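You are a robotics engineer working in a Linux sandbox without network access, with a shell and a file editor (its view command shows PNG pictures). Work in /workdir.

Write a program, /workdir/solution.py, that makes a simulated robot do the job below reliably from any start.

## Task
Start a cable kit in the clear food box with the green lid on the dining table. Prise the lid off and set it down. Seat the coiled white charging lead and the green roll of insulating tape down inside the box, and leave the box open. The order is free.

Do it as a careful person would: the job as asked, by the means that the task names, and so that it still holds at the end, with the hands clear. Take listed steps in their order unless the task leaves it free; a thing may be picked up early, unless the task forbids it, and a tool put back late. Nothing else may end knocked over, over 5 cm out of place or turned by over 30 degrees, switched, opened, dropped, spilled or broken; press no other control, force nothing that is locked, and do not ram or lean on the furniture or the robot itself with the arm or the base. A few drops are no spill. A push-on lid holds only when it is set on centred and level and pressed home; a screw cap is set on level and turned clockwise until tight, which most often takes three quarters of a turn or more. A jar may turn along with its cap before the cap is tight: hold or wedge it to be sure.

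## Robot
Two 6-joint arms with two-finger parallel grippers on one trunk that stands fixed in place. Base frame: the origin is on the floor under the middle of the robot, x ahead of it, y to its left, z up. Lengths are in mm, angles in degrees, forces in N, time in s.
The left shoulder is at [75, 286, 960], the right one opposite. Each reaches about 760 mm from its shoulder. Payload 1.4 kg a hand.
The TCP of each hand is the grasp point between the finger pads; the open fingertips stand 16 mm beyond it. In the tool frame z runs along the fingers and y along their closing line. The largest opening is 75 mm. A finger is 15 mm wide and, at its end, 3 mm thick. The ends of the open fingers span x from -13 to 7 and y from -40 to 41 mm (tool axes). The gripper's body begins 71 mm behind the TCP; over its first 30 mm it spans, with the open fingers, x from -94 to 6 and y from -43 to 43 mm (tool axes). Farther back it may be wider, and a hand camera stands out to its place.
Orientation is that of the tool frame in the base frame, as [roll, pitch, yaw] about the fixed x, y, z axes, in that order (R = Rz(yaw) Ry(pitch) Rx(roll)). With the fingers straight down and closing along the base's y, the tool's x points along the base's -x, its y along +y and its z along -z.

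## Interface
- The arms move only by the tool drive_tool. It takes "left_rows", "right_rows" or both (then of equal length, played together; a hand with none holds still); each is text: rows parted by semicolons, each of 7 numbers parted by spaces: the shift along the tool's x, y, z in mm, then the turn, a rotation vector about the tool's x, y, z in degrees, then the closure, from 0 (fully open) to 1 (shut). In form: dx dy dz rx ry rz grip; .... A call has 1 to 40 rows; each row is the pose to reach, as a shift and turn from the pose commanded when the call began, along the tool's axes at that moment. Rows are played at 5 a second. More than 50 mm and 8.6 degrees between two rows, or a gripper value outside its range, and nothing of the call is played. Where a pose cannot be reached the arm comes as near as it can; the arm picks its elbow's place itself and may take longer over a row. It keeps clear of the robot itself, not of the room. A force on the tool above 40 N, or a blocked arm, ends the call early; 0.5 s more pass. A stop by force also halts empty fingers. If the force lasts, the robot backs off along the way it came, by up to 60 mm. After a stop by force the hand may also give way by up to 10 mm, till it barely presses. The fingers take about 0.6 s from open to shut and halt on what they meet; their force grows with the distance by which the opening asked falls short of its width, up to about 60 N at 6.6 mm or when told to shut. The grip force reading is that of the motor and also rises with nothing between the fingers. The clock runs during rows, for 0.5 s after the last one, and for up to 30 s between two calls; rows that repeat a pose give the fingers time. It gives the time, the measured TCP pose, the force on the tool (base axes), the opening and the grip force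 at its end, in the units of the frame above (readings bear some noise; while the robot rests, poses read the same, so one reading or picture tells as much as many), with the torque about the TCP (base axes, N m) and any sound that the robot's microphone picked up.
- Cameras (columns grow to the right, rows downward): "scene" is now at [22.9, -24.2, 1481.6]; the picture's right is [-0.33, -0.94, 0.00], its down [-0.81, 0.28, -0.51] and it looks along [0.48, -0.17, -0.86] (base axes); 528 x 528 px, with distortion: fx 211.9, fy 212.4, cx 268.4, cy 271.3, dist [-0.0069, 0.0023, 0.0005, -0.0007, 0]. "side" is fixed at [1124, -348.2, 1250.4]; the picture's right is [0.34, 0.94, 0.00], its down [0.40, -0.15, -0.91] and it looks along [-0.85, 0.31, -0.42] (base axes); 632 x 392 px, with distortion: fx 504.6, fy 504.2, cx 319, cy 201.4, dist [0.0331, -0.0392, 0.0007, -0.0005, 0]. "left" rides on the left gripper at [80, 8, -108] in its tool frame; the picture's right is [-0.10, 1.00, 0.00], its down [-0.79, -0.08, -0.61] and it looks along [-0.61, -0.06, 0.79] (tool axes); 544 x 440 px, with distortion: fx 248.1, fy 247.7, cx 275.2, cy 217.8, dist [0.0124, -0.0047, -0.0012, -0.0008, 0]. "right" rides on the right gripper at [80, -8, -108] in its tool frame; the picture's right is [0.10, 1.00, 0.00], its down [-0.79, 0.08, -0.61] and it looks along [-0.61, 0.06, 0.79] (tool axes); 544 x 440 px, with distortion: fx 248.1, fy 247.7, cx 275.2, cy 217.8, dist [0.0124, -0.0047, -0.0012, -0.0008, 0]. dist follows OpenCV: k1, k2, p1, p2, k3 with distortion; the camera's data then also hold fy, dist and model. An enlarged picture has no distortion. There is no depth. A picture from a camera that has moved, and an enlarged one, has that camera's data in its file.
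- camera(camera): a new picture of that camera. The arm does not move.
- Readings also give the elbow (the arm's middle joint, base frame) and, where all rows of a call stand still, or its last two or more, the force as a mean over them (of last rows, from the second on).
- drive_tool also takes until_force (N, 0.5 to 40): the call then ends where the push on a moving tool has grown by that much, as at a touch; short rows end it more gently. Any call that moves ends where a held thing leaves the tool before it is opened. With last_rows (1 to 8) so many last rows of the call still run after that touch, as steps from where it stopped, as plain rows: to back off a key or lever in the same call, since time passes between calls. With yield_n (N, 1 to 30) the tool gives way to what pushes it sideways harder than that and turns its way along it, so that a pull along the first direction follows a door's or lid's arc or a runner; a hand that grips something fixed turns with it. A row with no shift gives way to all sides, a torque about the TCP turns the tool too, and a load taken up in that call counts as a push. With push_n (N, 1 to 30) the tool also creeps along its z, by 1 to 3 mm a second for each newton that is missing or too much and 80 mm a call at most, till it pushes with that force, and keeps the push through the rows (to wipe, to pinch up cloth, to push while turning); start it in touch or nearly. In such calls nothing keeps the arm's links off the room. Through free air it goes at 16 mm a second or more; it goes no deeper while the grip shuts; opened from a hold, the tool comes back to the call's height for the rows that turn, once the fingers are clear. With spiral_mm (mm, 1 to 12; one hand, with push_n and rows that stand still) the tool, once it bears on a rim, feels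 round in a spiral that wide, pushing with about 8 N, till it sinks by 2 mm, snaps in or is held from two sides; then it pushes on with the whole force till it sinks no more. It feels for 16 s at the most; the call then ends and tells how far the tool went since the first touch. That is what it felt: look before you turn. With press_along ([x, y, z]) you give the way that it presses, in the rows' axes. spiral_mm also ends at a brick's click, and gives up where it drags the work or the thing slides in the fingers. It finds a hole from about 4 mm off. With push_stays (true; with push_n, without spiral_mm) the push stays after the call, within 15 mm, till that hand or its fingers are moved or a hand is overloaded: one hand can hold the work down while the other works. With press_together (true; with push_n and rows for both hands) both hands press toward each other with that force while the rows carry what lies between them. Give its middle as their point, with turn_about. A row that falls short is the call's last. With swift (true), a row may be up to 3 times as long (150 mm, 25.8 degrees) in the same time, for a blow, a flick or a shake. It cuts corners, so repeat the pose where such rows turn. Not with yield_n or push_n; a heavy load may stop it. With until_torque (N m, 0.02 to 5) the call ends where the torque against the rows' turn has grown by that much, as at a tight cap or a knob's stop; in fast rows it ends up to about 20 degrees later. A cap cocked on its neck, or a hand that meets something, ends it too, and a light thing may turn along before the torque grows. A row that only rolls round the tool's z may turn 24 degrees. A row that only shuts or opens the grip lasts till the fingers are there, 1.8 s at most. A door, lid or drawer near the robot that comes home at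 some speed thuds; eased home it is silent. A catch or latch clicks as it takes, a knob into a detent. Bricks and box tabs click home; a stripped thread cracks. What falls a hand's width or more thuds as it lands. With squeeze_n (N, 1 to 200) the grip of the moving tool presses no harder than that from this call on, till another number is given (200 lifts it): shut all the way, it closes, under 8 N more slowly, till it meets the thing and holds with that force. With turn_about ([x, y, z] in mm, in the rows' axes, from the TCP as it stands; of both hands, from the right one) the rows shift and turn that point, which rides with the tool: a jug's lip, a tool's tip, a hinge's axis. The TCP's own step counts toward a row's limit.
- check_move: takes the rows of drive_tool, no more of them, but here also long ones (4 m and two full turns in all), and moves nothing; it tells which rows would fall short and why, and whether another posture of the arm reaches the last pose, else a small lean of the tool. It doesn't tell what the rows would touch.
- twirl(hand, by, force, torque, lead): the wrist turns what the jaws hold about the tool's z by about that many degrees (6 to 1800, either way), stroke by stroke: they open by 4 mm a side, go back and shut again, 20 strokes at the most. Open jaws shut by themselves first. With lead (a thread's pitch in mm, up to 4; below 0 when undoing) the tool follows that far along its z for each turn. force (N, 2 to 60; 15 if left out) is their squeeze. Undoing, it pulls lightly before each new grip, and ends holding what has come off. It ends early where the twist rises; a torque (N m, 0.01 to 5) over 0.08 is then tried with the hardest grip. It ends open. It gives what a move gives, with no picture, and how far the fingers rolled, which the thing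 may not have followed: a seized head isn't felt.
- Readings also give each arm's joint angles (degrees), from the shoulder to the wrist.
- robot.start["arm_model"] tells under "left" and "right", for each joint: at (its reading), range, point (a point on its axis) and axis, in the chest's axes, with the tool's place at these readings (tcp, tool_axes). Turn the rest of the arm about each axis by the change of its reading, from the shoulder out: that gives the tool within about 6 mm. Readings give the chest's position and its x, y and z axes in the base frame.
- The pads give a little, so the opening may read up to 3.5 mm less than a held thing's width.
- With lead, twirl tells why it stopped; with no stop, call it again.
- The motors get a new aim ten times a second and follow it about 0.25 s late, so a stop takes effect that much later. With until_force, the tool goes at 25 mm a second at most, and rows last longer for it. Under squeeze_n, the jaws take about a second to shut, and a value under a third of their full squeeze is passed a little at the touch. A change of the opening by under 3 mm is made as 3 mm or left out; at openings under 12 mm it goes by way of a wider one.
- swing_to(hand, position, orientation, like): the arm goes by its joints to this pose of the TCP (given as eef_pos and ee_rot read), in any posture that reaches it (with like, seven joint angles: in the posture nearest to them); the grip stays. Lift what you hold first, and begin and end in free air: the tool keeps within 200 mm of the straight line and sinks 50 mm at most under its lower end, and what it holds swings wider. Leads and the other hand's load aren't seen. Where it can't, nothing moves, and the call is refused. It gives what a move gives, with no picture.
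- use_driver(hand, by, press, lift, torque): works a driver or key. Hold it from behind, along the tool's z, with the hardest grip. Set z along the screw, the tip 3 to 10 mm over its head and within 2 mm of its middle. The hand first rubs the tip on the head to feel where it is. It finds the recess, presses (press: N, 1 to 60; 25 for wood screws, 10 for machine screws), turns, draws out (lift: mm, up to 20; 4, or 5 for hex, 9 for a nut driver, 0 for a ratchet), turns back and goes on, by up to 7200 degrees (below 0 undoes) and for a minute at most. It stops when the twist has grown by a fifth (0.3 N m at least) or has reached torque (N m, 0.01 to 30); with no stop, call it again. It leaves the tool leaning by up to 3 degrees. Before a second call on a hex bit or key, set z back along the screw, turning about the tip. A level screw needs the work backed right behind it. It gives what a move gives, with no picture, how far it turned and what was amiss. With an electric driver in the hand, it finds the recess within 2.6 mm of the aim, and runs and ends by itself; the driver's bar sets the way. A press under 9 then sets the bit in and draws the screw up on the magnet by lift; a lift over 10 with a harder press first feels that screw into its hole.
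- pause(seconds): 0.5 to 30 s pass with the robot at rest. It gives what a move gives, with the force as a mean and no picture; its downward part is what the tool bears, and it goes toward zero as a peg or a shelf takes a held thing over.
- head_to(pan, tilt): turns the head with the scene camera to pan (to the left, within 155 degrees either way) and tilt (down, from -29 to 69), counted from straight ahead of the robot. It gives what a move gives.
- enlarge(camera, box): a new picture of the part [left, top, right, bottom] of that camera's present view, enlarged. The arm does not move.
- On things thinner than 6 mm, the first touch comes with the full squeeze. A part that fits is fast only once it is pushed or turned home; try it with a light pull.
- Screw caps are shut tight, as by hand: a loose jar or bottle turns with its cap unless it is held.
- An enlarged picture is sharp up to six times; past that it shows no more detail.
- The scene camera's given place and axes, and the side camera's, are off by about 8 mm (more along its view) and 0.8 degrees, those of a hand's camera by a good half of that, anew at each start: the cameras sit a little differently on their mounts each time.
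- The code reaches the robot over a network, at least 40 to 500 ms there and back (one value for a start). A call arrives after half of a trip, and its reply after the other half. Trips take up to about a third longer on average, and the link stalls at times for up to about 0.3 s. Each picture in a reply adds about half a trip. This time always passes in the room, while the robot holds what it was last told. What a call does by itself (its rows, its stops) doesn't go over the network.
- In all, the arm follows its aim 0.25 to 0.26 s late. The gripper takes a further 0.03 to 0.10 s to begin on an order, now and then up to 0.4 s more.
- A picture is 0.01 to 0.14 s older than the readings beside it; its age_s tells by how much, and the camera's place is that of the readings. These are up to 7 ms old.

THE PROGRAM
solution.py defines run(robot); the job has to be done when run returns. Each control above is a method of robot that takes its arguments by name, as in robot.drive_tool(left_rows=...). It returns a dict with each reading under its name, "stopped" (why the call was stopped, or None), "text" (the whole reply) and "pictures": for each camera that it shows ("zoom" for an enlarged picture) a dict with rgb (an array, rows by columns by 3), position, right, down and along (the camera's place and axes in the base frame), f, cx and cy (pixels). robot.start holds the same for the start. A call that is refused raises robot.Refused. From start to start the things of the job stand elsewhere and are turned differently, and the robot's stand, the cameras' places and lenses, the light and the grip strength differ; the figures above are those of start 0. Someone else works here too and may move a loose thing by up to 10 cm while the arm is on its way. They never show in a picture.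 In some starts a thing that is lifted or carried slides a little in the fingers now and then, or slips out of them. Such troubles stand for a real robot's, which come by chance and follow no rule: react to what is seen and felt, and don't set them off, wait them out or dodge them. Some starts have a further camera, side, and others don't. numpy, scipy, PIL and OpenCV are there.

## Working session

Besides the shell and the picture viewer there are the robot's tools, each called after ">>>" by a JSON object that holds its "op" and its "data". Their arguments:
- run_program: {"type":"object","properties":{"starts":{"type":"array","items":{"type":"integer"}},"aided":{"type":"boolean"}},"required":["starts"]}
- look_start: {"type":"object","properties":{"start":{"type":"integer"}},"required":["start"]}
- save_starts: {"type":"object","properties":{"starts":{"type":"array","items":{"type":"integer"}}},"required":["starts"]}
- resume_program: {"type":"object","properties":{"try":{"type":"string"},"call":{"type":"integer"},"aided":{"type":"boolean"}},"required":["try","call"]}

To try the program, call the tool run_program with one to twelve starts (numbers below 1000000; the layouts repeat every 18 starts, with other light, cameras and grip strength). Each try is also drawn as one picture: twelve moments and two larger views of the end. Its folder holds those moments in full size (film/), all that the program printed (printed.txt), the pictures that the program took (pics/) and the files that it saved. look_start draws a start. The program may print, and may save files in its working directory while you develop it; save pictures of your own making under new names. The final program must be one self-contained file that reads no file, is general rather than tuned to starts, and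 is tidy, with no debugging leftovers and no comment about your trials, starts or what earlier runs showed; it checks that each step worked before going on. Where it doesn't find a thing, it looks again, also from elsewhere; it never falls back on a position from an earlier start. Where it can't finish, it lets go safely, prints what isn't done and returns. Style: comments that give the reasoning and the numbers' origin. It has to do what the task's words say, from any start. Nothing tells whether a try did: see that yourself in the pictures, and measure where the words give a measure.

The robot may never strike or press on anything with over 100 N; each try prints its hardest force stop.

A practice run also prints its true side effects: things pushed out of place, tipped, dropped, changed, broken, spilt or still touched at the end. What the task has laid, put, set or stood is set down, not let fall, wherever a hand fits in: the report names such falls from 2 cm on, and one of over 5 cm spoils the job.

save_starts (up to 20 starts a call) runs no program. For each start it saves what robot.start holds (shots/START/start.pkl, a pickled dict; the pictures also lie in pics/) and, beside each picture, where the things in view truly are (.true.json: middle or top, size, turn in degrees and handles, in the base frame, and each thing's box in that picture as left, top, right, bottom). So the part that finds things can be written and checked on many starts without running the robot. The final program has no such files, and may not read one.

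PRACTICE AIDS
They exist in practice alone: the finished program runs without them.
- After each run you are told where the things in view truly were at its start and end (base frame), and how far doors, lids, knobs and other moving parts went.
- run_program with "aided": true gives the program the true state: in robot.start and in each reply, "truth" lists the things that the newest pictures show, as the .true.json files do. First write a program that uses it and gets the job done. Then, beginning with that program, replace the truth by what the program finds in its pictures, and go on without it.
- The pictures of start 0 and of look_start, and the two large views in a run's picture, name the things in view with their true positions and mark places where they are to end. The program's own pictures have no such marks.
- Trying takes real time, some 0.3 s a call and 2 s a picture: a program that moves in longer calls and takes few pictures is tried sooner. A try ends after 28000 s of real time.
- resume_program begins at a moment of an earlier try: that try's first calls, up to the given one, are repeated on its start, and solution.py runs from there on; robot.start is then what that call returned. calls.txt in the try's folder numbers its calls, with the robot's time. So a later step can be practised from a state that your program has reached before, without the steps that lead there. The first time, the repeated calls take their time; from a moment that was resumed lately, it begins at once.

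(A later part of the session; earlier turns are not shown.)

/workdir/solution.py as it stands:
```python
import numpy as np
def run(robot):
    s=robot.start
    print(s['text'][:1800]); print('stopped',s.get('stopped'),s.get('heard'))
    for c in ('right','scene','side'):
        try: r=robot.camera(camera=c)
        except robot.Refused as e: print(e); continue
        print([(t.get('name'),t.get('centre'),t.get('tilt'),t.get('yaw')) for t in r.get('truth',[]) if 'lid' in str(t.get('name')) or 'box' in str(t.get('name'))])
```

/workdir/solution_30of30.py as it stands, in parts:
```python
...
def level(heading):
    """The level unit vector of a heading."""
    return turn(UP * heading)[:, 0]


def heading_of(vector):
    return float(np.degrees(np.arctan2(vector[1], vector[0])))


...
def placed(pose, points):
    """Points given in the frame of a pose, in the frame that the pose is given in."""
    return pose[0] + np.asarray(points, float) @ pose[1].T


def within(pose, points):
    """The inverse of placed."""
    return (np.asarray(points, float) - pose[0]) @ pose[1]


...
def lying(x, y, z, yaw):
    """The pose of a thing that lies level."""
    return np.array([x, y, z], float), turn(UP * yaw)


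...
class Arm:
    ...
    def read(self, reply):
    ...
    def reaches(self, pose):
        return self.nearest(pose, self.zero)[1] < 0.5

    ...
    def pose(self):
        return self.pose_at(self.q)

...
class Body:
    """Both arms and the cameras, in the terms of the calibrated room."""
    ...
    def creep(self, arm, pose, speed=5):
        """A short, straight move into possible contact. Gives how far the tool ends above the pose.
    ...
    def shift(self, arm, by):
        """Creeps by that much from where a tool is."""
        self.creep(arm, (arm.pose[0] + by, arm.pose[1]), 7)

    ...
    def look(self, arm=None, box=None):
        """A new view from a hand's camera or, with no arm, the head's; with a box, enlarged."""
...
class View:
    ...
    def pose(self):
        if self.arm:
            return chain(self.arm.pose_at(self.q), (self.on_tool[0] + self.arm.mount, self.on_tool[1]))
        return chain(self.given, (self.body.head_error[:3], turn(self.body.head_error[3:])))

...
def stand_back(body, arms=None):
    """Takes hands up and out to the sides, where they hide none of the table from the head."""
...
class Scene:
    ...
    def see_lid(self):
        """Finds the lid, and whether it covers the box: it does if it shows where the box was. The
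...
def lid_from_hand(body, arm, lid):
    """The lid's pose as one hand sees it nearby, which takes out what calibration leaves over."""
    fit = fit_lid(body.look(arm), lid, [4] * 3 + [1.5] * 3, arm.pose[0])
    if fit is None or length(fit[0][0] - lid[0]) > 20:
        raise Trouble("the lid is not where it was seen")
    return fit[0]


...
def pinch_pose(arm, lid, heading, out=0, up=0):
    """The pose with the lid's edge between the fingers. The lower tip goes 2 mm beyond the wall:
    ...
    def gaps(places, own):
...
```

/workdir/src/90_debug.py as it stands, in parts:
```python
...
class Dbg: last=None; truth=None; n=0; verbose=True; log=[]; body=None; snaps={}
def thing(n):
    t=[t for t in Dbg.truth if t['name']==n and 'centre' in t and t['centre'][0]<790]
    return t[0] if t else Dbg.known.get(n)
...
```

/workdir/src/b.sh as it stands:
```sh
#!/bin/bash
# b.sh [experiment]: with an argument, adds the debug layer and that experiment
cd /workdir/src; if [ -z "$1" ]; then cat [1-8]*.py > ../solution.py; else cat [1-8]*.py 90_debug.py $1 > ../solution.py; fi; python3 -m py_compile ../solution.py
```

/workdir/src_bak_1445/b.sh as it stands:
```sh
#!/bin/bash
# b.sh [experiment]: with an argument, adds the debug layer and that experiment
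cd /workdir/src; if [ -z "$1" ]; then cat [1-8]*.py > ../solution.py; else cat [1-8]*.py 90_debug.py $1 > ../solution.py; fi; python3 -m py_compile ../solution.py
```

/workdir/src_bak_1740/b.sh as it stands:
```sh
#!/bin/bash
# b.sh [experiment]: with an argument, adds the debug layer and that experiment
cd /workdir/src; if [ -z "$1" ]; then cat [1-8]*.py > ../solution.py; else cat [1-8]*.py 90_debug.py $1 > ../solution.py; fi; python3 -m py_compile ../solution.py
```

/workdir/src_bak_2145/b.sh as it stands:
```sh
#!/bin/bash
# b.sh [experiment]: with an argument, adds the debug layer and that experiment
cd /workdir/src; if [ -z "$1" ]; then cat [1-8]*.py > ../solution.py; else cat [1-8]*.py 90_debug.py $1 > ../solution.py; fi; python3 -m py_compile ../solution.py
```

```bash
cd /workdir/src; cat > x40.py <<'E'
exec(open('/workdir/src/x20.py').read())
_t=take_lid_off
class Done(Exception): pass
def take_lid_off(scene,arm,*a):
    Dbg.verbose=True
    try: return _t(scene,arm,*a)
    finally: Dbg.verbose=None
_g=Body.grip
def grip(self,gaps,squeeze=200):
    arm=list(gaps)[0]
    if Dbg.verbose and gaps[arm]==0: self.look(arm,[170,120,380,290]); print('   pre',rel(arm))
    _g(self,gaps,squeeze)
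    if Dbg.verbose and gaps[arm]==0: self.look(arm,[170,120,380,290]); print('   post',rel(arm),arm.gap)
def rel(arm):
    l,b=thing('lid'),thing('food box'); L=lying(*l['centre'],l['yaw']); B=lying(*b['centre'],b['yaw'])
    tips=placed(arm.pose,[[0,arm.gap/2,16],[0,-arm.gap/2,16]])
    return f"lid {l['centre']} t{l['tilt']} box {b['centre']} t{b['tilt']} tips {within(L,tips).round(1).tolist()}"
Body.grip=grip
def work_on_item(*a): raise Done
_r2=run
def run(robot):
    try: _r2(robot)
    except Done: pass
MOST_STEPS=5
E
cat x20.py x40.py | grep -v "^exec" > x41.py; ./b.sh x41.py; echo ok
```

```text
ok
```

>>> {"op": "run_program", "data": {"starts": [664029,113], "aided": true}}

```text
start 664029: the program ran to its end; ended at 126 s after 101 calls; force stops 0; side effects: none; picture: runs/081_start664029/film.png
truly, at the start (base frame, mm): food box middle [480.0, 50.0, 795.0], turned 0.0 degrees; coiled charging lead middle [614.0, -157.0, 771.0], turned -96.0 degrees; food box top [480.0, 50.0, 764.0], turned 0.0 degrees; insulating tape middle [418.0, 346.0, 769.0], turned -42.0 degrees; lid middle [480.0, 50.0, 828.0], turned 0.0 degrees
truly, at the end (base frame, mm): food box middle [485.0, 42.0, 795.0], turned 3.0 degrees; coiled charging lead middle [614.0, -157.0, 771.0], turned -96.0 degrees; food box top [485.0, 42.0, 764.0], turned 3.0 degrees; insulating tape middle [418.0, 346.0, 769.0], turned -42.0 degrees; lid middle [554.0, 240.0, 765.0], turned 31.0 degrees
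truly, parts that move: salt mill top turns from 0 (shut) to 360 (open) degrees: 0 at the start, 0 to 0 on the way, 0 at the end; pepper mill top turns from 0 (shut) to 360 (open) degrees: 0 at the start, 0 to 0 on the way, 0 at the end; wallet flap turns from 0 (shut) to 175 (open) degrees: -0 at the start, -0 to -0 on the way, -0 at the end
19. ] F[  5 -12   4] g66  pop box [485, 49, 797] y3 t3 | lid [485, 48, 833] y2 t4
<< [60] prise 1 
[66] SEEN lid [490  50 835] 3 box [490  50 831] 3 lead [ 620 -156  784] -7 tape [420 348 781] -0
>> [66] take_lid_off  left 90 ([-4. -3. 76.] ) ([550. 250. 831.] -60)
[67] l [482.2 176.9 894. ] F[-5 -1  2] g26   
   fit 68 l 231 [490.   51.2 835.8] d [0.4 1.2 0.9] rot [-1.   0.   3.1] tool [ -1.1 124.9  60.4] y [  1.  11. -99.]
[69] l [484.  159.  848.6] F[ 1  2 -2] g26   
[70] l [484.5 158.7 860.8] F[-2 -1  0] g26   
[71] l [486.5 158.1 859.8] F[ 2  0 -1] g26   
   fit 72 l 176 [489.1  51.1 836.5] d [-0.9 -0.1  0.7] rot [-1.3 -0.3  2.8] tool [  2.7 106.4  25.8] y [  1.  10. -99.]
[73] l [484.2 143.9 824.5] F[ 3  1 -2] g26   
[74] l [481.9 141.6 830.7] F[-2  0 -2] g26   
[75] l [488.6 140.4 834.5] F[ 4  1 -1] g26   
   fit 76 l 220 [487.8  53.9 837.3] d [-1.3  2.8  0.8] rot [-1.4 -0.7  2.4] tool [ 4.3 86.4 -0.7] y [   1.   10. -100.]
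[77] l [484.9 132.1 828.1] F[ 3  1 -3] g26   box [485, 45, 795] y3 t0 | lid [485, 46, 829] y2 t0
[78] l [480.6 129.9 830.1] F[-3 -1 -1] g26   box [484, 43, 795] y4 t0 | lid [484, 43, 829] y3 t0
[79] l [487.8 129.9 834.8] F[ 3  2 -1] g26   box [485, 42, 795] y3 t0 | lid [485, 43, 829] y2 t0
   pre lid [485.0, 43.0, 829.0] t0 box [485.0, 42.0, 795.0] t0 tips [[6.3, 71.6, -8.4], [5.6, 70.0, 18.0]]
[81] l [485.9 130.2 834.7] F[-2  0  0] g8   lid [485, 41, 831] y2 t1
   post lid [485.0, 41.0, 831.0] t1 box [485.0, 42.0, 795.0] t0 tips [[4.2, 73.4, -1.5], [4.0, 72.8, 6.9]] 8.5
[83] l [483.9 132.3 881.7] F[ 3  0 -3] g8   lid [482, 42, 878] y2 t1
   fit 84 l 167 [481.4  53.9 884.6] d [-9.5 -2.1  4.9] rot [ 0.2 -0.  -1. ] tool [ 1.1 78.4 -3.1] y [  -0.    6. -100.]
[86] l [515.2 317.9 880.4] F[-4 -1  2] g8   lid [556, 233, 878] y30 t1
[87] l [515.5 321.  820.9] F[-4 -3  2] g8   lid [555, 240, 803] y30 t12
   fit 88 l 199 [549.8 251.2 809.1] d [ 0.1 -0.2  0.1] rot [10.7  3.3 26.8] tool [ 0.9 78.6 -3.3] y [   0.    6. -100.]
[89] l [515.5 320.4 797. ] F[-3 -2  3] g8   lid [555, 239, 779] y30 t12
[90] l [515.2 319.8 793.2] F[-4 -2  2] g18   lid [554, 240, 775] y30 t8
[91] l [516.2 320.1 792.4] F[-4 -2  2] g26   lid [555, 240, 773] y30 t7
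[92] l [517.  320.5 790.2] F[-3 -2  3] g35   lid [555, 241, 769] y29 t4
[93] l [504.8 338.2 787.7] F[-3 -3  2] g35   lid [554, 240, 765] y31 t0
[94] l [506.4 342.3 789.7] F[2 1 1] g35   
<< [94] take_lid_off  
[101] SEEN lid [557 242 771] 31 box [487  43 831] 3 lead [ 620 -156  784] -8 tape [420 348 781] -0

start 113: the program ran to its end; ended at 192 s after 121 calls; force stops 0; side effects: none; picture: runs/081_start113/film.png
truly, at the start (base frame, mm): food box middle [530.0, 50.0, 795.0], turned 0.0 degrees; coiled charging lead middle [512.0, -82.0, 771.0], turned 33.0 degrees; food box top [530.0, 50.0, 764.0], turned 0.0 degrees; insulating tape middle [505.0, 199.0, 769.0], turned 36.0 degrees; lid middle [530.0, 50.0, 828.0], turned 0.0 degrees
truly, at the end (base frame, mm): food box middle [533.0, 41.0, 795.0], turned 2.0 degrees; coiled charging lead middle [512.0, -82.0, 771.0], turned 33.0 degrees; food box top [533.0, 41.0, 764.0], turned 2.0 degrees; insulating tape middle [534.0, 196.0, 769.0], turned 38.0 degrees
truly, parts that move: salt mill top turns from 0 (shut) to 360 (open) degrees: 0 at the start, 0 to 0 on the way, 0 at the end; pepper mill top turns from 0 (shut) to 360 (open) degrees: 0 at the start, 0 to 0 on the way, 0 at the end; wallet flap turns from 0 (shut) to 175 (open) degrees: -0 at the start, -0 to -0 on the way, -0 at the end
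1 -86 784] -66 tape [538 191 782] -0
>> [84] take_lid_off  left 90 ([-2. -3. 77.] ) ([714. 163. 832.] -60)
[85] l [531.8 170.8 892.2] F[-7 -4  1] g26   
   fit 86 l 221 [534.4  43.5 837.1] d [0.7 0.7 1.6] rot [-1.2 -0.2  1.7] tool [  1.4 126.2  57.8] y [  2.  12. -99.]
[87] l [529.8 152.2 846.3] F[ 6  2 -3] g26   
[88] l [530.9 150.4 856. ] F[ 7  2 -2] g26   
   fit 89 l 126 [534.4  43.5 837.6] d [0.  0.  0.5] rot [-1.4 -0.5  1.7] tool [ -0.2 106.4  21. ] y [   0.    9. -100.]
[90] l [530.9 136.  823.2] F[ 6  2 -3] g26   
[91] l [531.3 133.3 834. ] F[ 3  0 -3] g26   
[92] l [533.3 133.5 838.6] F[-2 -1  0] g26   
   fit 93 l 197 [534.5  43.7 835.8] d [ 0.1  0.2 -1.7] rot [-1.2 -1.1  1.7] tool [ 1.5 89.8  4.6] y [   0.    9. -100.]
[94] l [531.7 123.  824.6] F[ 5  2 -3] g26   box [533, 46, 795] y3 t0 | lid [533, 47, 829] y2 t0
[95] l [532.1 119.2 829.8] F[ 4  0 -3] g26   box [533, 42, 795] y3 t0 | lid [533, 42, 829] y2 t0
[96] l [532.2 119.4 832.2] F[ 4  0 -2] g26   
   pre lid [533.0, 42.0, 829.0] t0 box [533.0, 42.0, 795.0] t0 tips [[2.0, 62.2, -10.9], [1.5, 60.5, 15.1]]
[98] l [531.7 119.4 832.1] F[4 1 0] g8   box [533, 41, 795] y2 t0 | lid [533, 41, 830] y2 t0
   post lid [533.0, 41.0, 830.0] t0 box [533.0, 41.0, 795.0] t0 tips [[1.4, 62.8, -3.2], [1.2, 62.2, 5.2]] 8.4
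[100] l [530.8 122.1 878.1] F[ 4  0 -3] g8   lid [529, 41, 873] y0 t3
   fit 101 l 100 [533.2  45.6 878.6] d [-2.1 -0.1  2.6] rot [ 3.  -0.3  2. ] tool [ 0.3 76.4 -4.5] y [   1.    2. -100.]
[103] l [674.3 224.4 887.8] F[-7 -1  2] g8   lid [710, 149, 869] y26 t15
[104] l [678.2 227.4 827.6] F[-1  0  1] g8   lid [711, 159, 794] y27 t25
   fit 105 l 49 [717.6 163.9 809.2] d [ 1.6  1.6 -4.7] rot [16.6  3.6 31.5] tool [-0.  76.9 -4. ] y [   0.   -4. -100.]
[106] l [677.7 227.2 822.6] F[-1  0  2] g8   lid [712, 159, 792] y27 t24
[107] l [674.7 226.9 811.9] F[-6  0  4] g8   lid [710, 158, 787] y28 t19
[108] l [673.1 226.5 799.7] F[-1  1  2] g18   lid [709, 159, 778] y28 t12
[109] l [672.5 226.2 795.6] F[-1  0  0] g18   lid [708, 159, 776] y29 t10
[110] l [673.4 226.2 796.4] F[-4  0  2] g27   lid [709, 159, 775] y28 t8
[111] l [677.9 226.7 798. ] F[-1  0  1] g36   lid [711, 159, 773] y27 t7
[112] l [677.1 226.9 793.8] F[-3  0  1] g36   lid [711, 159, 771] y27 t5
[113] l [663.4 241.7 788.2] F[2 0 0] g36   lid [706, 161, 765] y29 t0
[114] l [661.9 247.6 789. ] F[-4 -2  1] g36   
<< [114] take_lid_off  
[121] SEEN lid [710 155 772] 28 box [532  36 832] 2 lead [511 -85 784] -70 tape [538 191 781] -0
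```

```bash
cd /workdir/src; ./b.sh; cmp ../solution.py ../solution_30of30.py && echo "final build restored"; ls; ls ../runs | tail -5; cut -c1-200 ../runs/081_start664029/printed.txt | head -20
```

```text
final build restored
10_geometry.py
20_arm.py
30_vision.py
35_things.py
40_calibration.py
45_room.py
48_scene.py
50_prise.py
55_lid.py
60_items.py
70_run.py
90_debug.py
b.sh
ed.py
x1.py
x10.py
x11.py
x12.py
x13.py
x14.py
x15.py
x2.py
x20.py
x21.py
x22.py
x23.py
x24.py
x25.py
x26.py
x27.py
x28.py
x29.py
x3.py
x30.py
x31.py
x32.py
x33.py
x4.py
x40.py
x41.py
x5.py
x6.py
x7.py
x8.py
x9.py
079_start902117
079_start977534
080_start664029
081_start113
081_start664029
box [480, 50, 795] y0 t0 | lid [480, 50, 828] y0 t0 | coil [614, -157, 771] y-96 t0 | tape [418, 346, 769] y-42 t0
adjust 13 [484.1  50.9 834.9] 0.3 worst 1.54 [-1.4  0.2 -0.1  0.7 -0.6  1.9] [-0.2  0.3  0.1 -0.4  0.1 -1.2] [-7.3  3.2 12.9  0.9 -0.5 -0.2] [-4.8  4.6  6.3] [4.7 5.2 2.8] 1.0s
[34] SEEN lid [484  51 835] 0 box [484  51 831] 0 lead [ 620 -156  784] -8 tape [420 348 781] 0
>> [34] prise  ([484.  51. 835.] ) left (51 19)
[57] l [427.7 124.7 820.5] F[-4 15  2] g24 ; r [466.3 -28.1 819. ] F[  5 -12   4] g66  pop box [485, 49, 797] y3 t3 | lid [485, 48, 833] y2 t4
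<< [60] prise 1 
[66] SEEN lid [490  50 835] 3 box [490  50 831] 3 lead [ 620 -156  784] -7 tape [420 348 781] -0
>> [66] take_lid_off  left 90 ([-4. -3. 76.] ) ([550. 250. 831.] -60)
[67] l [482.2 176.9 894. ] F[-5 -1  2] g26   
   fit 68 l 231 [490.   51.2 835.8] d [0.4 1.2 0.9] rot [-1.   0.   3.1] tool [ -1.1 124.9  60.4] y [  1.  11. -99.]
[69] l [484.  159.  848.6] F[ 1  2 -2] g26   
[70] l [484.5 158.7 860.8] F[-2 -1  0] g26   
[71] l [486.5 158.1 859.8] F[ 2  0 -1] g26   
   fit 72 l 176 [489.1  51.1 836.5] d [-0.9 -0.1  0.7] rot [-1.3 -0.3  2.8] tool [  2.7 106.4  25.8] y [  1.  10. -99.]
[73] l [484.2 143.9 824.5] F[ 3  1 -2] g26   
[74] l [481.9 141.6 830.7] F[-2  0 -2] g26   
[75] l [488.6 140.4 834.5] F[ 4  1 -1] g26   
   fit 76 l 220 [487.8  53.9 837.3] d [-1.3  2.8  0.8] rot [-1.4 -0.7  2.4] tool [ 4.3 86.4 -0.7] y [   1.   10. -100.]
[77] l [484.9 132.1 828.1] F[ 3  1 -3] g26   box [485, 45, 795] y3 t0 | lid [485, 46, 829] y2 t0
[78] l [480.6 129.9 830.1] F[-3 -1 -1] g26   box [484, 43, 795] y4 t0 | lid [484, 43, 829] y3 t0
```

```bash
cd /workdir; python3 - <<'E'
import cv2,numpy as np,glob
ims=[]
for r in ('081_start664029','081_start113'):
    ps=sorted(glob.glob(f'runs/{r}/pics/*.png'),key=lambda p:int(p.split('/')[-1].split('_')[0]))
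    k=[p.split('_')[-1][:-4] for p in ps]
    i=max(i for i in range(1,len(ps)-2) if k[i-1] in('left','right') and k[i]==k[i+1]=='zoom')
    for p in [ps[i],ps[i+1],ps[i+2],ps[i+4]]:
        im=cv2.resize(cv2.imread(p),(480,390)); cv2.putText(im,r[9:]+' '+p.split('/')[-1][:-4],(5,24),0,0.7,(0,0,255),2); ims.append(im)
cv2.imwrite('/tmp/t.png',np.vstack([np.hstack(ims[i:i+4]) for i in range(0,len(ims),4)]))
E
```

```text
(no output)
```

View /tmp/t.png

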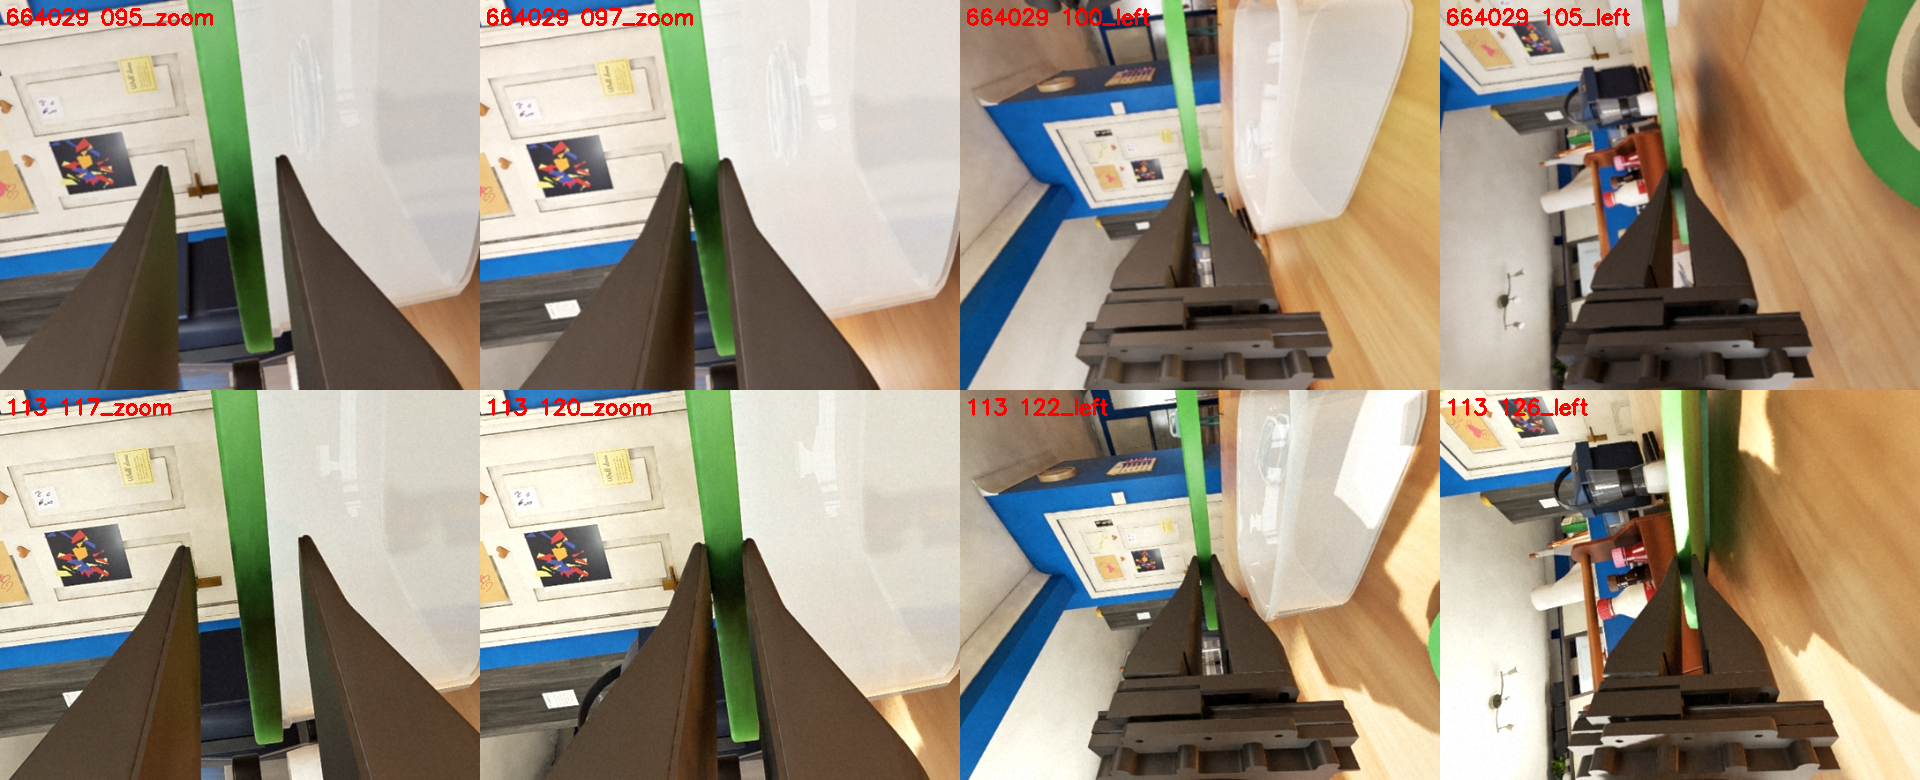

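```bash
cd /workdir; cat > dev/probe_lift.py <<'E'
import numpy as np
from scipy.spatial.transform import Rotation as Ro
def tr(r): return [(t.get('name')[:4],t.get('centre'),t.get('tilt'),t.get('yaw')) for t in r.get('truth',[]) if t.get('name') in('lid','food box') and t.get('centre') and t['centre'][0]<790]
def run(robot):
    s=robot.start
    side=min(('left','right'),key=lambda k:s[k+'_eef_pos'][2])
    def show(r): print(r[side+'_eef_pos'],r[side+'_finger_gap'],r[side+'_wrist_force'],r[side+'_grasp_force'],r.get('heard'),r.get('stopped'),tr(r))
    show(s); print(s['text'][-300:])
    robot.enlarge(camera=side,box=[200,140,350,262]); print(tr(robot.camera(camera='scene')))
    R=Ro.from_euler('xyz',s[side+'_ee_rot'],degrees=True).as_matrix(); d=R.T@[0,0,6.]
    for i in range(9):
        row=f'{d[0]:.2f} {d[1]:.2f} {d[2]:.2f} 0 0 0 1'
        r=robot.drive_tool(**{side+'_rows':row}); show(r)
        if i in(2,5,8): robot.camera(camera=side)
E
cp dev/probe_lift.py solution.py
```

```text
(no output)
```

>>> {"op": "resume_program", "data": {"try": "079_start664029", "call": 79, "aided": true}}

```text
start 664029: the program ran to its end; ended at 105 s after 14 calls; force stops 0; side effects: food box is still touched; food box/cap is still touched; picture: runs/082_start664029/film.png
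truly, at the start (base frame, mm): food box middle [480.0, 50.0, 795.0], turned 0.0 degrees; coiled charging lead middle [614.0, -157.0, 771.0], turned -96.0 degrees; food box top [480.0, 50.0, 764.0], turned 0.0 degrees; insulating tape middle [418.0, 346.0, 769.0], turned -42.0 degrees; lid middle [480.0, 50.0, 828.0], turned 0.0 degrees
truly, at the end (base frame, mm): food box middle [482.0, 41.0, 840.0], turned 2.0 degrees; coiled charging lead middle [614.0, -157.0, 771.0], turned -96.0 degrees; food box top [482.0, 43.0, 810.0], turned 2.0 degrees; insulating tape middle [418.0, 346.0, 769.0], turned -42.0 degrees; lid middle [481.0, 40.0, 876.0], turned 2.0 degrees; salt mill top middle [803.0, -44.0, 881.0], turned to 0.0 degrees (shut 0.0, open 360.0); salt mill middle [803.0, -44.0, 810.0], turned -90.0 degrees; lid middle [853.0, 68.0, 886.0], turned -30.0 degrees; lid middle [852.0, 153.0, 921.0], turned -40.0 degrees; mayonnaise bottle middle [852.0, 153.0, 847.0], turned -40.0 degrees; chilli sauce bottle middle [853.0, 68.0, 829.0], turned -30.0 degrees; condiment caddy middle [878.0, 155.0, 867.0], turned -87.0 degrees; mill tray middle [848.0, -38.0, 767.0], turned -82.0 degrees; lid middle [908.0, 86.0, 911.0], turned -50.0 degrees; vinegar bottle middle [908.0, 86.0, 842.0], turned -50.0 degrees; lid middle [896.0, 231.0, 911.0], turned -60.0 degrees
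truly, parts that move: salt mill top turns from 0 (shut) to 360 (open) degrees: 0 at the start, 0 to 0 on the way, 0 at the end; pepper mill top turns from 0 (shut) to 360 (open) degrees: 0 at the start, 0 to 0 on the way, 0 at the end; wallet flap turns from 0 (shut) to 175 (open) degrees: -0 at the start, -0 to -0 on the way, -0 at the end
[471.8, 119.0, 829.7] 8.7 [0.1, -0.8, -0.4] 50.1 None None [('food', [478.0, 41.0, 795.0], 1, 2.0), ('lid', [478.0, 42.0, 830.0], 1, 1.0)]
ce: 0.0
right_joint angles: [-31.3, -6.2, 0.0, 110.4, 57.5, 59.3, -55.0]
right_elbow: [52.8, -295.8, 1222.0]
left joints allow a turn about the tool's z of: [160.0, -80.0]
chest position: [-0.1, -0.1, 960.0]
chest axes: [[1.0, 0.0, 0.0], [0.0, 1.0, 0.0], [0.0, 0.0, 1.0]]
head pan, tilt: [14.3, 45.0]
[('food', [478.0, 41.0, 795.0], 0, 2.0), ('lid', [478.0, 42.0, 830.0], 1, 1.0)]
[473.9, 117.5, 833.4] 8.5 [4.9, 1.0, -4.7] 49.8 None None [('food', [480.0, 41.0, 796.0], 1, 2.0), ('lid', [480.0, 40.0, 831.0], 1, 1.0)]
[475.2, 117.3, 839.4] 8.5 [7.2, 1.6, -6.0] 50.1 None None [('food', [482.0, 41.0, 801.0], 2, 2.0), ('lid', [482.0, 40.0, 836.0], 2, 2.0)]
[475.9, 117.7, 845.2] 8.5 [3.7, 0.3, -4.6] 49.6 None None [('food', [483.0, 41.0, 807.0], 3, 2.0), ('lid', [482.0, 40.0, 842.0], 2, 2.0)]
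[475.8, 117.6, 850.9] 8.5 [4.3, -0.6, -3.2] 49.7 None None [('food', [483.0, 41.0, 812.0], 3, 2.0), ('lid', [482.0, 40.0, 848.0], 2, 2.0)]
[475.1, 117.8, 857.1] 8.5 [5.2, 0.3, -4.8] 50.1 None None [('food', [482.0, 41.0, 818.0], 3, 2.0), ('lid', [481.0, 40.0, 854.0], 2, 2.0)]
[474.6, 118.0, 862.8] 8.5 [3.7, 0.3, -4.0] 50.3 None None [('food', [482.0, 41.0, 823.0], 3, 2.0), ('lid', [481.0, 40.0, 859.0], 2, 2.0)]
[474.6, 117.5, 868.3] 8.5 [4.5, 0.6, -4.4] 50.1 None None [('food', [482.0, 41.0, 829.0], 3, 2.0), ('lid', [481.0, 40.0, 865.0], 2, 2.0)]
[475.1, 117.3, 875.6] 8.5 [3.6, 0.4, -3.7] 50.2 None None [('food', [483.0, 41.0, 836.0], 3, 2.0), ('lid', [482.0, 40.0, 872.0], 2, 2.0)]
[474.5, 117.6, 880.2] 8.5 [2.6, -0.1, -4.0] 50.2 None None [('food', [482.0, 41.0, 840.0], 3, 2.0), ('lid', [481.0, 40.0, 876.0], 2, 2.0)]
```

>>> {"op": "resume_program", "data": {"try": "079_start664029", "call": 107, "aided": true}}

```text
start 664029: the program ran to its end; ended at 144 s after 14 calls; force stops 0; side effects: food box is still touched; food box/cap is still touched; picture: runs/083_start664029/film.png
truly, at the start (base frame, mm): food box middle [480.0, 50.0, 795.0], turned 0.0 degrees; coiled charging lead middle [614.0, -157.0, 771.0], turned -96.0 degrees; food box top [480.0, 50.0, 764.0], turned 0.0 degrees; insulating tape middle [418.0, 346.0, 769.0], turned -42.0 degrees; lid middle [480.0, 50.0, 828.0], turned 0.0 degrees
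truly, at the end (base frame, mm): food box middle [475.0, 46.0, 828.0], turned 2.0 degrees; coiled charging lead middle [614.0, -157.0, 771.0], turned -96.0 degrees; food box top [474.0, 44.0, 798.0], turned 2.0 degrees; insulating tape middle [418.0, 346.0, 769.0], turned -42.0 degrees; lid middle [476.0, 48.0, 864.0], turned 1.0 degrees; salt mill top middle [803.0, -44.0, 881.0], turned to 0.0 degrees (shut 0.0, open 360.0); salt mill middle [803.0, -44.0, 810.0], turned -90.0 degrees; mill tray middle [848.0, -38.0, 767.0], turned -82.0 degrees; lid middle [853.0, 68.0, 886.0], turned -30.0 degrees; chilli sauce bottle middle [853.0, 68.0, 829.0], turned -30.0 degrees; pepper mill top middle [892.0, -32.0, 881.0], turned to 0.0 degrees (shut 0.0, open 360.0); pepper mill middle [892.0, -32.0, 810.0], turned -90.0 degrees; mayonnaise bottle middle [852.0, 153.0, 847.0], turned -40.0 degrees; lid middle [852.0, 153.0, 921.0], turned -40.0 degrees; wallet flap middle [872.0, -155.0, 780.0], turned to -0.0 degrees (shut 0.0, open 175.0); wallet middle [872.0, -155.0, 766.0], turned -86.0 degrees
truly, parts that move: salt mill top turns from 0 (shut) to 360 (open) degrees: 0 at the start, 0 to 0 on the way, 0 at the end; pepper mill top turns from 0 (shut) to 360 (open) degrees: 0 at the start, 0 to 0 on the way, 0 at the end; wallet flap turns from 0 (shut) to 175 (open) degrees: -0 at the start, -0 to -0 on the way, -0 at the end
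[479.5, -32.9, 833.4] 8.7 [-3.0, -1.2, 2.1] 49.9 None None [('food', [477.0, 48.0, 795.0], 0, 2.0), ('lid', [477.0, 47.0, 829.0], 0, 1.0)]
e: 49.9
right_joint angles: [12.4, 64.4, 0.0, 90.7, -40.2, 10.6, 66.1]
right_elbow: [311.8, -244.8, 1074.0]
right joints allow a turn about the tool's z of: [50.0, -190.0]
chest position: [-0.1, -0.1, 960.0]
chest axes: [[1.0, 0.0, 0.0], [0.0, 1.0, 0.0], [0.0, 0.0, 1.0]]
head pan, tilt: [14.3, 45.0]
[('food', [477.0, 48.0, 795.0], 0, 2.0), ('lid', [477.0, 47.0, 829.0], 0, 1.0)]
[479.8, -32.9, 834.2] 8.7 [4.0, 1.2, -3.5] 49.9 None None [('food', [477.0, 48.0, 795.0], 0, 2.0), ('lid', [477.0, 47.0, 829.0], 0, 1.0)]
[478.8, -33.3, 834.7] 8.7 [0.8, -0.1, -0.2] 50.0 None None [('food', [476.0, 47.0, 795.0], 0, 2.0), ('lid', [476.0, 47.0, 830.0], 0, 1.0)]
[477.8, -33.5, 837.8] 8.7 [0.8, 0.9, -2.6] 49.8 None None [('food', [475.0, 47.0, 797.0], 2, 2.0), ('lid', [475.0, 47.0, 832.0], 2, 1.0)]
[477.6, -32.9, 842.6] 8.5 [5.2, 1.9, -4.2] 50.1 None None [('food', [474.0, 46.0, 799.0], 3, 2.0), ('lid', [475.0, 47.0, 834.0], 3, 1.0)]
[477.5, -32.9, 848.9] 8.5 [3.6, 0.6, -4.4] 50.2 None None [('food', [474.0, 46.0, 805.0], 3, 2.0), ('lid', [475.0, 47.0, 841.0], 3, 1.0)]
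[477.7, -32.8, 855.6] 8.5 [4.1, 1.2, -4.5] 49.9 None None [('food', [474.0, 46.0, 812.0], 4, 2.0), ('lid', [475.0, 48.0, 847.0], 3, 1.0)]
[477.8, -32.7, 861.6] 8.5 [3.6, 0.5, -4.6] 50.0 None None [('food', [474.0, 46.0, 818.0], 4, 2.0), ('lid', [475.0, 48.0, 853.0], 3, 1.0)]
[478.2, -32.9, 868.1] 8.5 [7.1, 2.8, -5.7] 50.2 None None [('food', [475.0, 46.0, 824.0], 4, 2.0), ('lid', [476.0, 48.0, 859.0], 4, 1.0)]
[477.6, -32.9, 873.1] 8.5 [4.2, 1.3, -4.8] 50.2 None None [('food', [474.0, 46.0, 829.0], 4, 2.0), ('lid', [475.0, 48.0, 864.0], 4, 1.0)]
```

```bash
cd /workdir/src; cat > x42.py <<'E'
class Done(Exception): pass
def rel(arm):
    l,b=thing('lid'),thing('food box'); L=lying(*l['centre'],l['yaw'])
    tip=within(L,placed(arm.pose,[0,0,16]))
    return f"lid {[int(v) for v in l['centre']]} t{l['tilt']} box {[int(v) for v in b['centre']]} t{b['tilt']} tip {abs(tip[1]):.1f},{tip[2]:.1f} g{arm.gap}"
def trial(scene,arm,name,gap,scoop,push):
    body,lid=scene.body,scene.poses[LID_KIND]
    heading=next((h for h in (90,86,82,78,74) if all(arm.reaches(pinch_pose(arm,lid,h,*at)) for at in ((0,0),(30,0),(0,LID_LIFT)))),None)
    if not heading: return print('no heading')
    print('TRIAL',name,arm.side,heading)
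    arm.gap_command=gap
    body.go({arm:pinch_pose(arm,lid,heading,50,60)})
    for out,up,speed in ((30,25,15),(14,scoop,15),(0,scoop,4)):
        lid=lid_from_hand(body,arm,lid); body.go({arm:pinch_pose(arm,lid,heading,out,up)},speed,exact=True)
    print('   pre ',rel(arm))
    if push:
        body.grip({arm:13}); print('   half',rel(arm))
        body.go({arm:pinch_pose(arm,lid,heading,-push,scoop)},3); print('   push',rel(arm))
    body.grip({arm:0}); print('   shut',rel(arm)); body.look(arm,[170,120,380,290])
    pinch=arm.pose
    if arm.gap>=3:
        body.go({arm:pinch_pose(arm,lid,heading,0,32)},6); print('   lift',rel(arm))
        # set back, centred by the truth
        for _ in range(2):
            d=np.array(thing('food box')['centre'])-thing('lid')['centre']; d[2]=0
            body.go({arm:(arm.pose[0]+d,arm.pose[1])},5,exact=True)
        body.creep(arm,(np.r_[arm.pose[0][:2],pinch[0][2]-scoop+2],arm.pose[1]))
    body.grip({arm:30}); body.shift(arm,-30*level(heading_of(arm.pose[1][:,2]))); print('   back',rel(arm))
def work_on_lid(scene,tries):
    V=[('B',50,12,0),('C',50,12,8),('A',26,0,0)]
    arms=scene.body.arms
    for i in range(6):
        try: trial(scene,arms[i%2],*V[i%3])
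        except Trouble as t: print('   trouble',t)
        stand_back(scene.body); scene.whole=scene.body.look(); scene.see_lid()
    raise Done
_r2=run
def run(robot):
    try: _r2(robot)
    except Done: pass
E
cat x20.py x42.py > x43.py; ./b.sh x43.py
```

```text
(no output)
```

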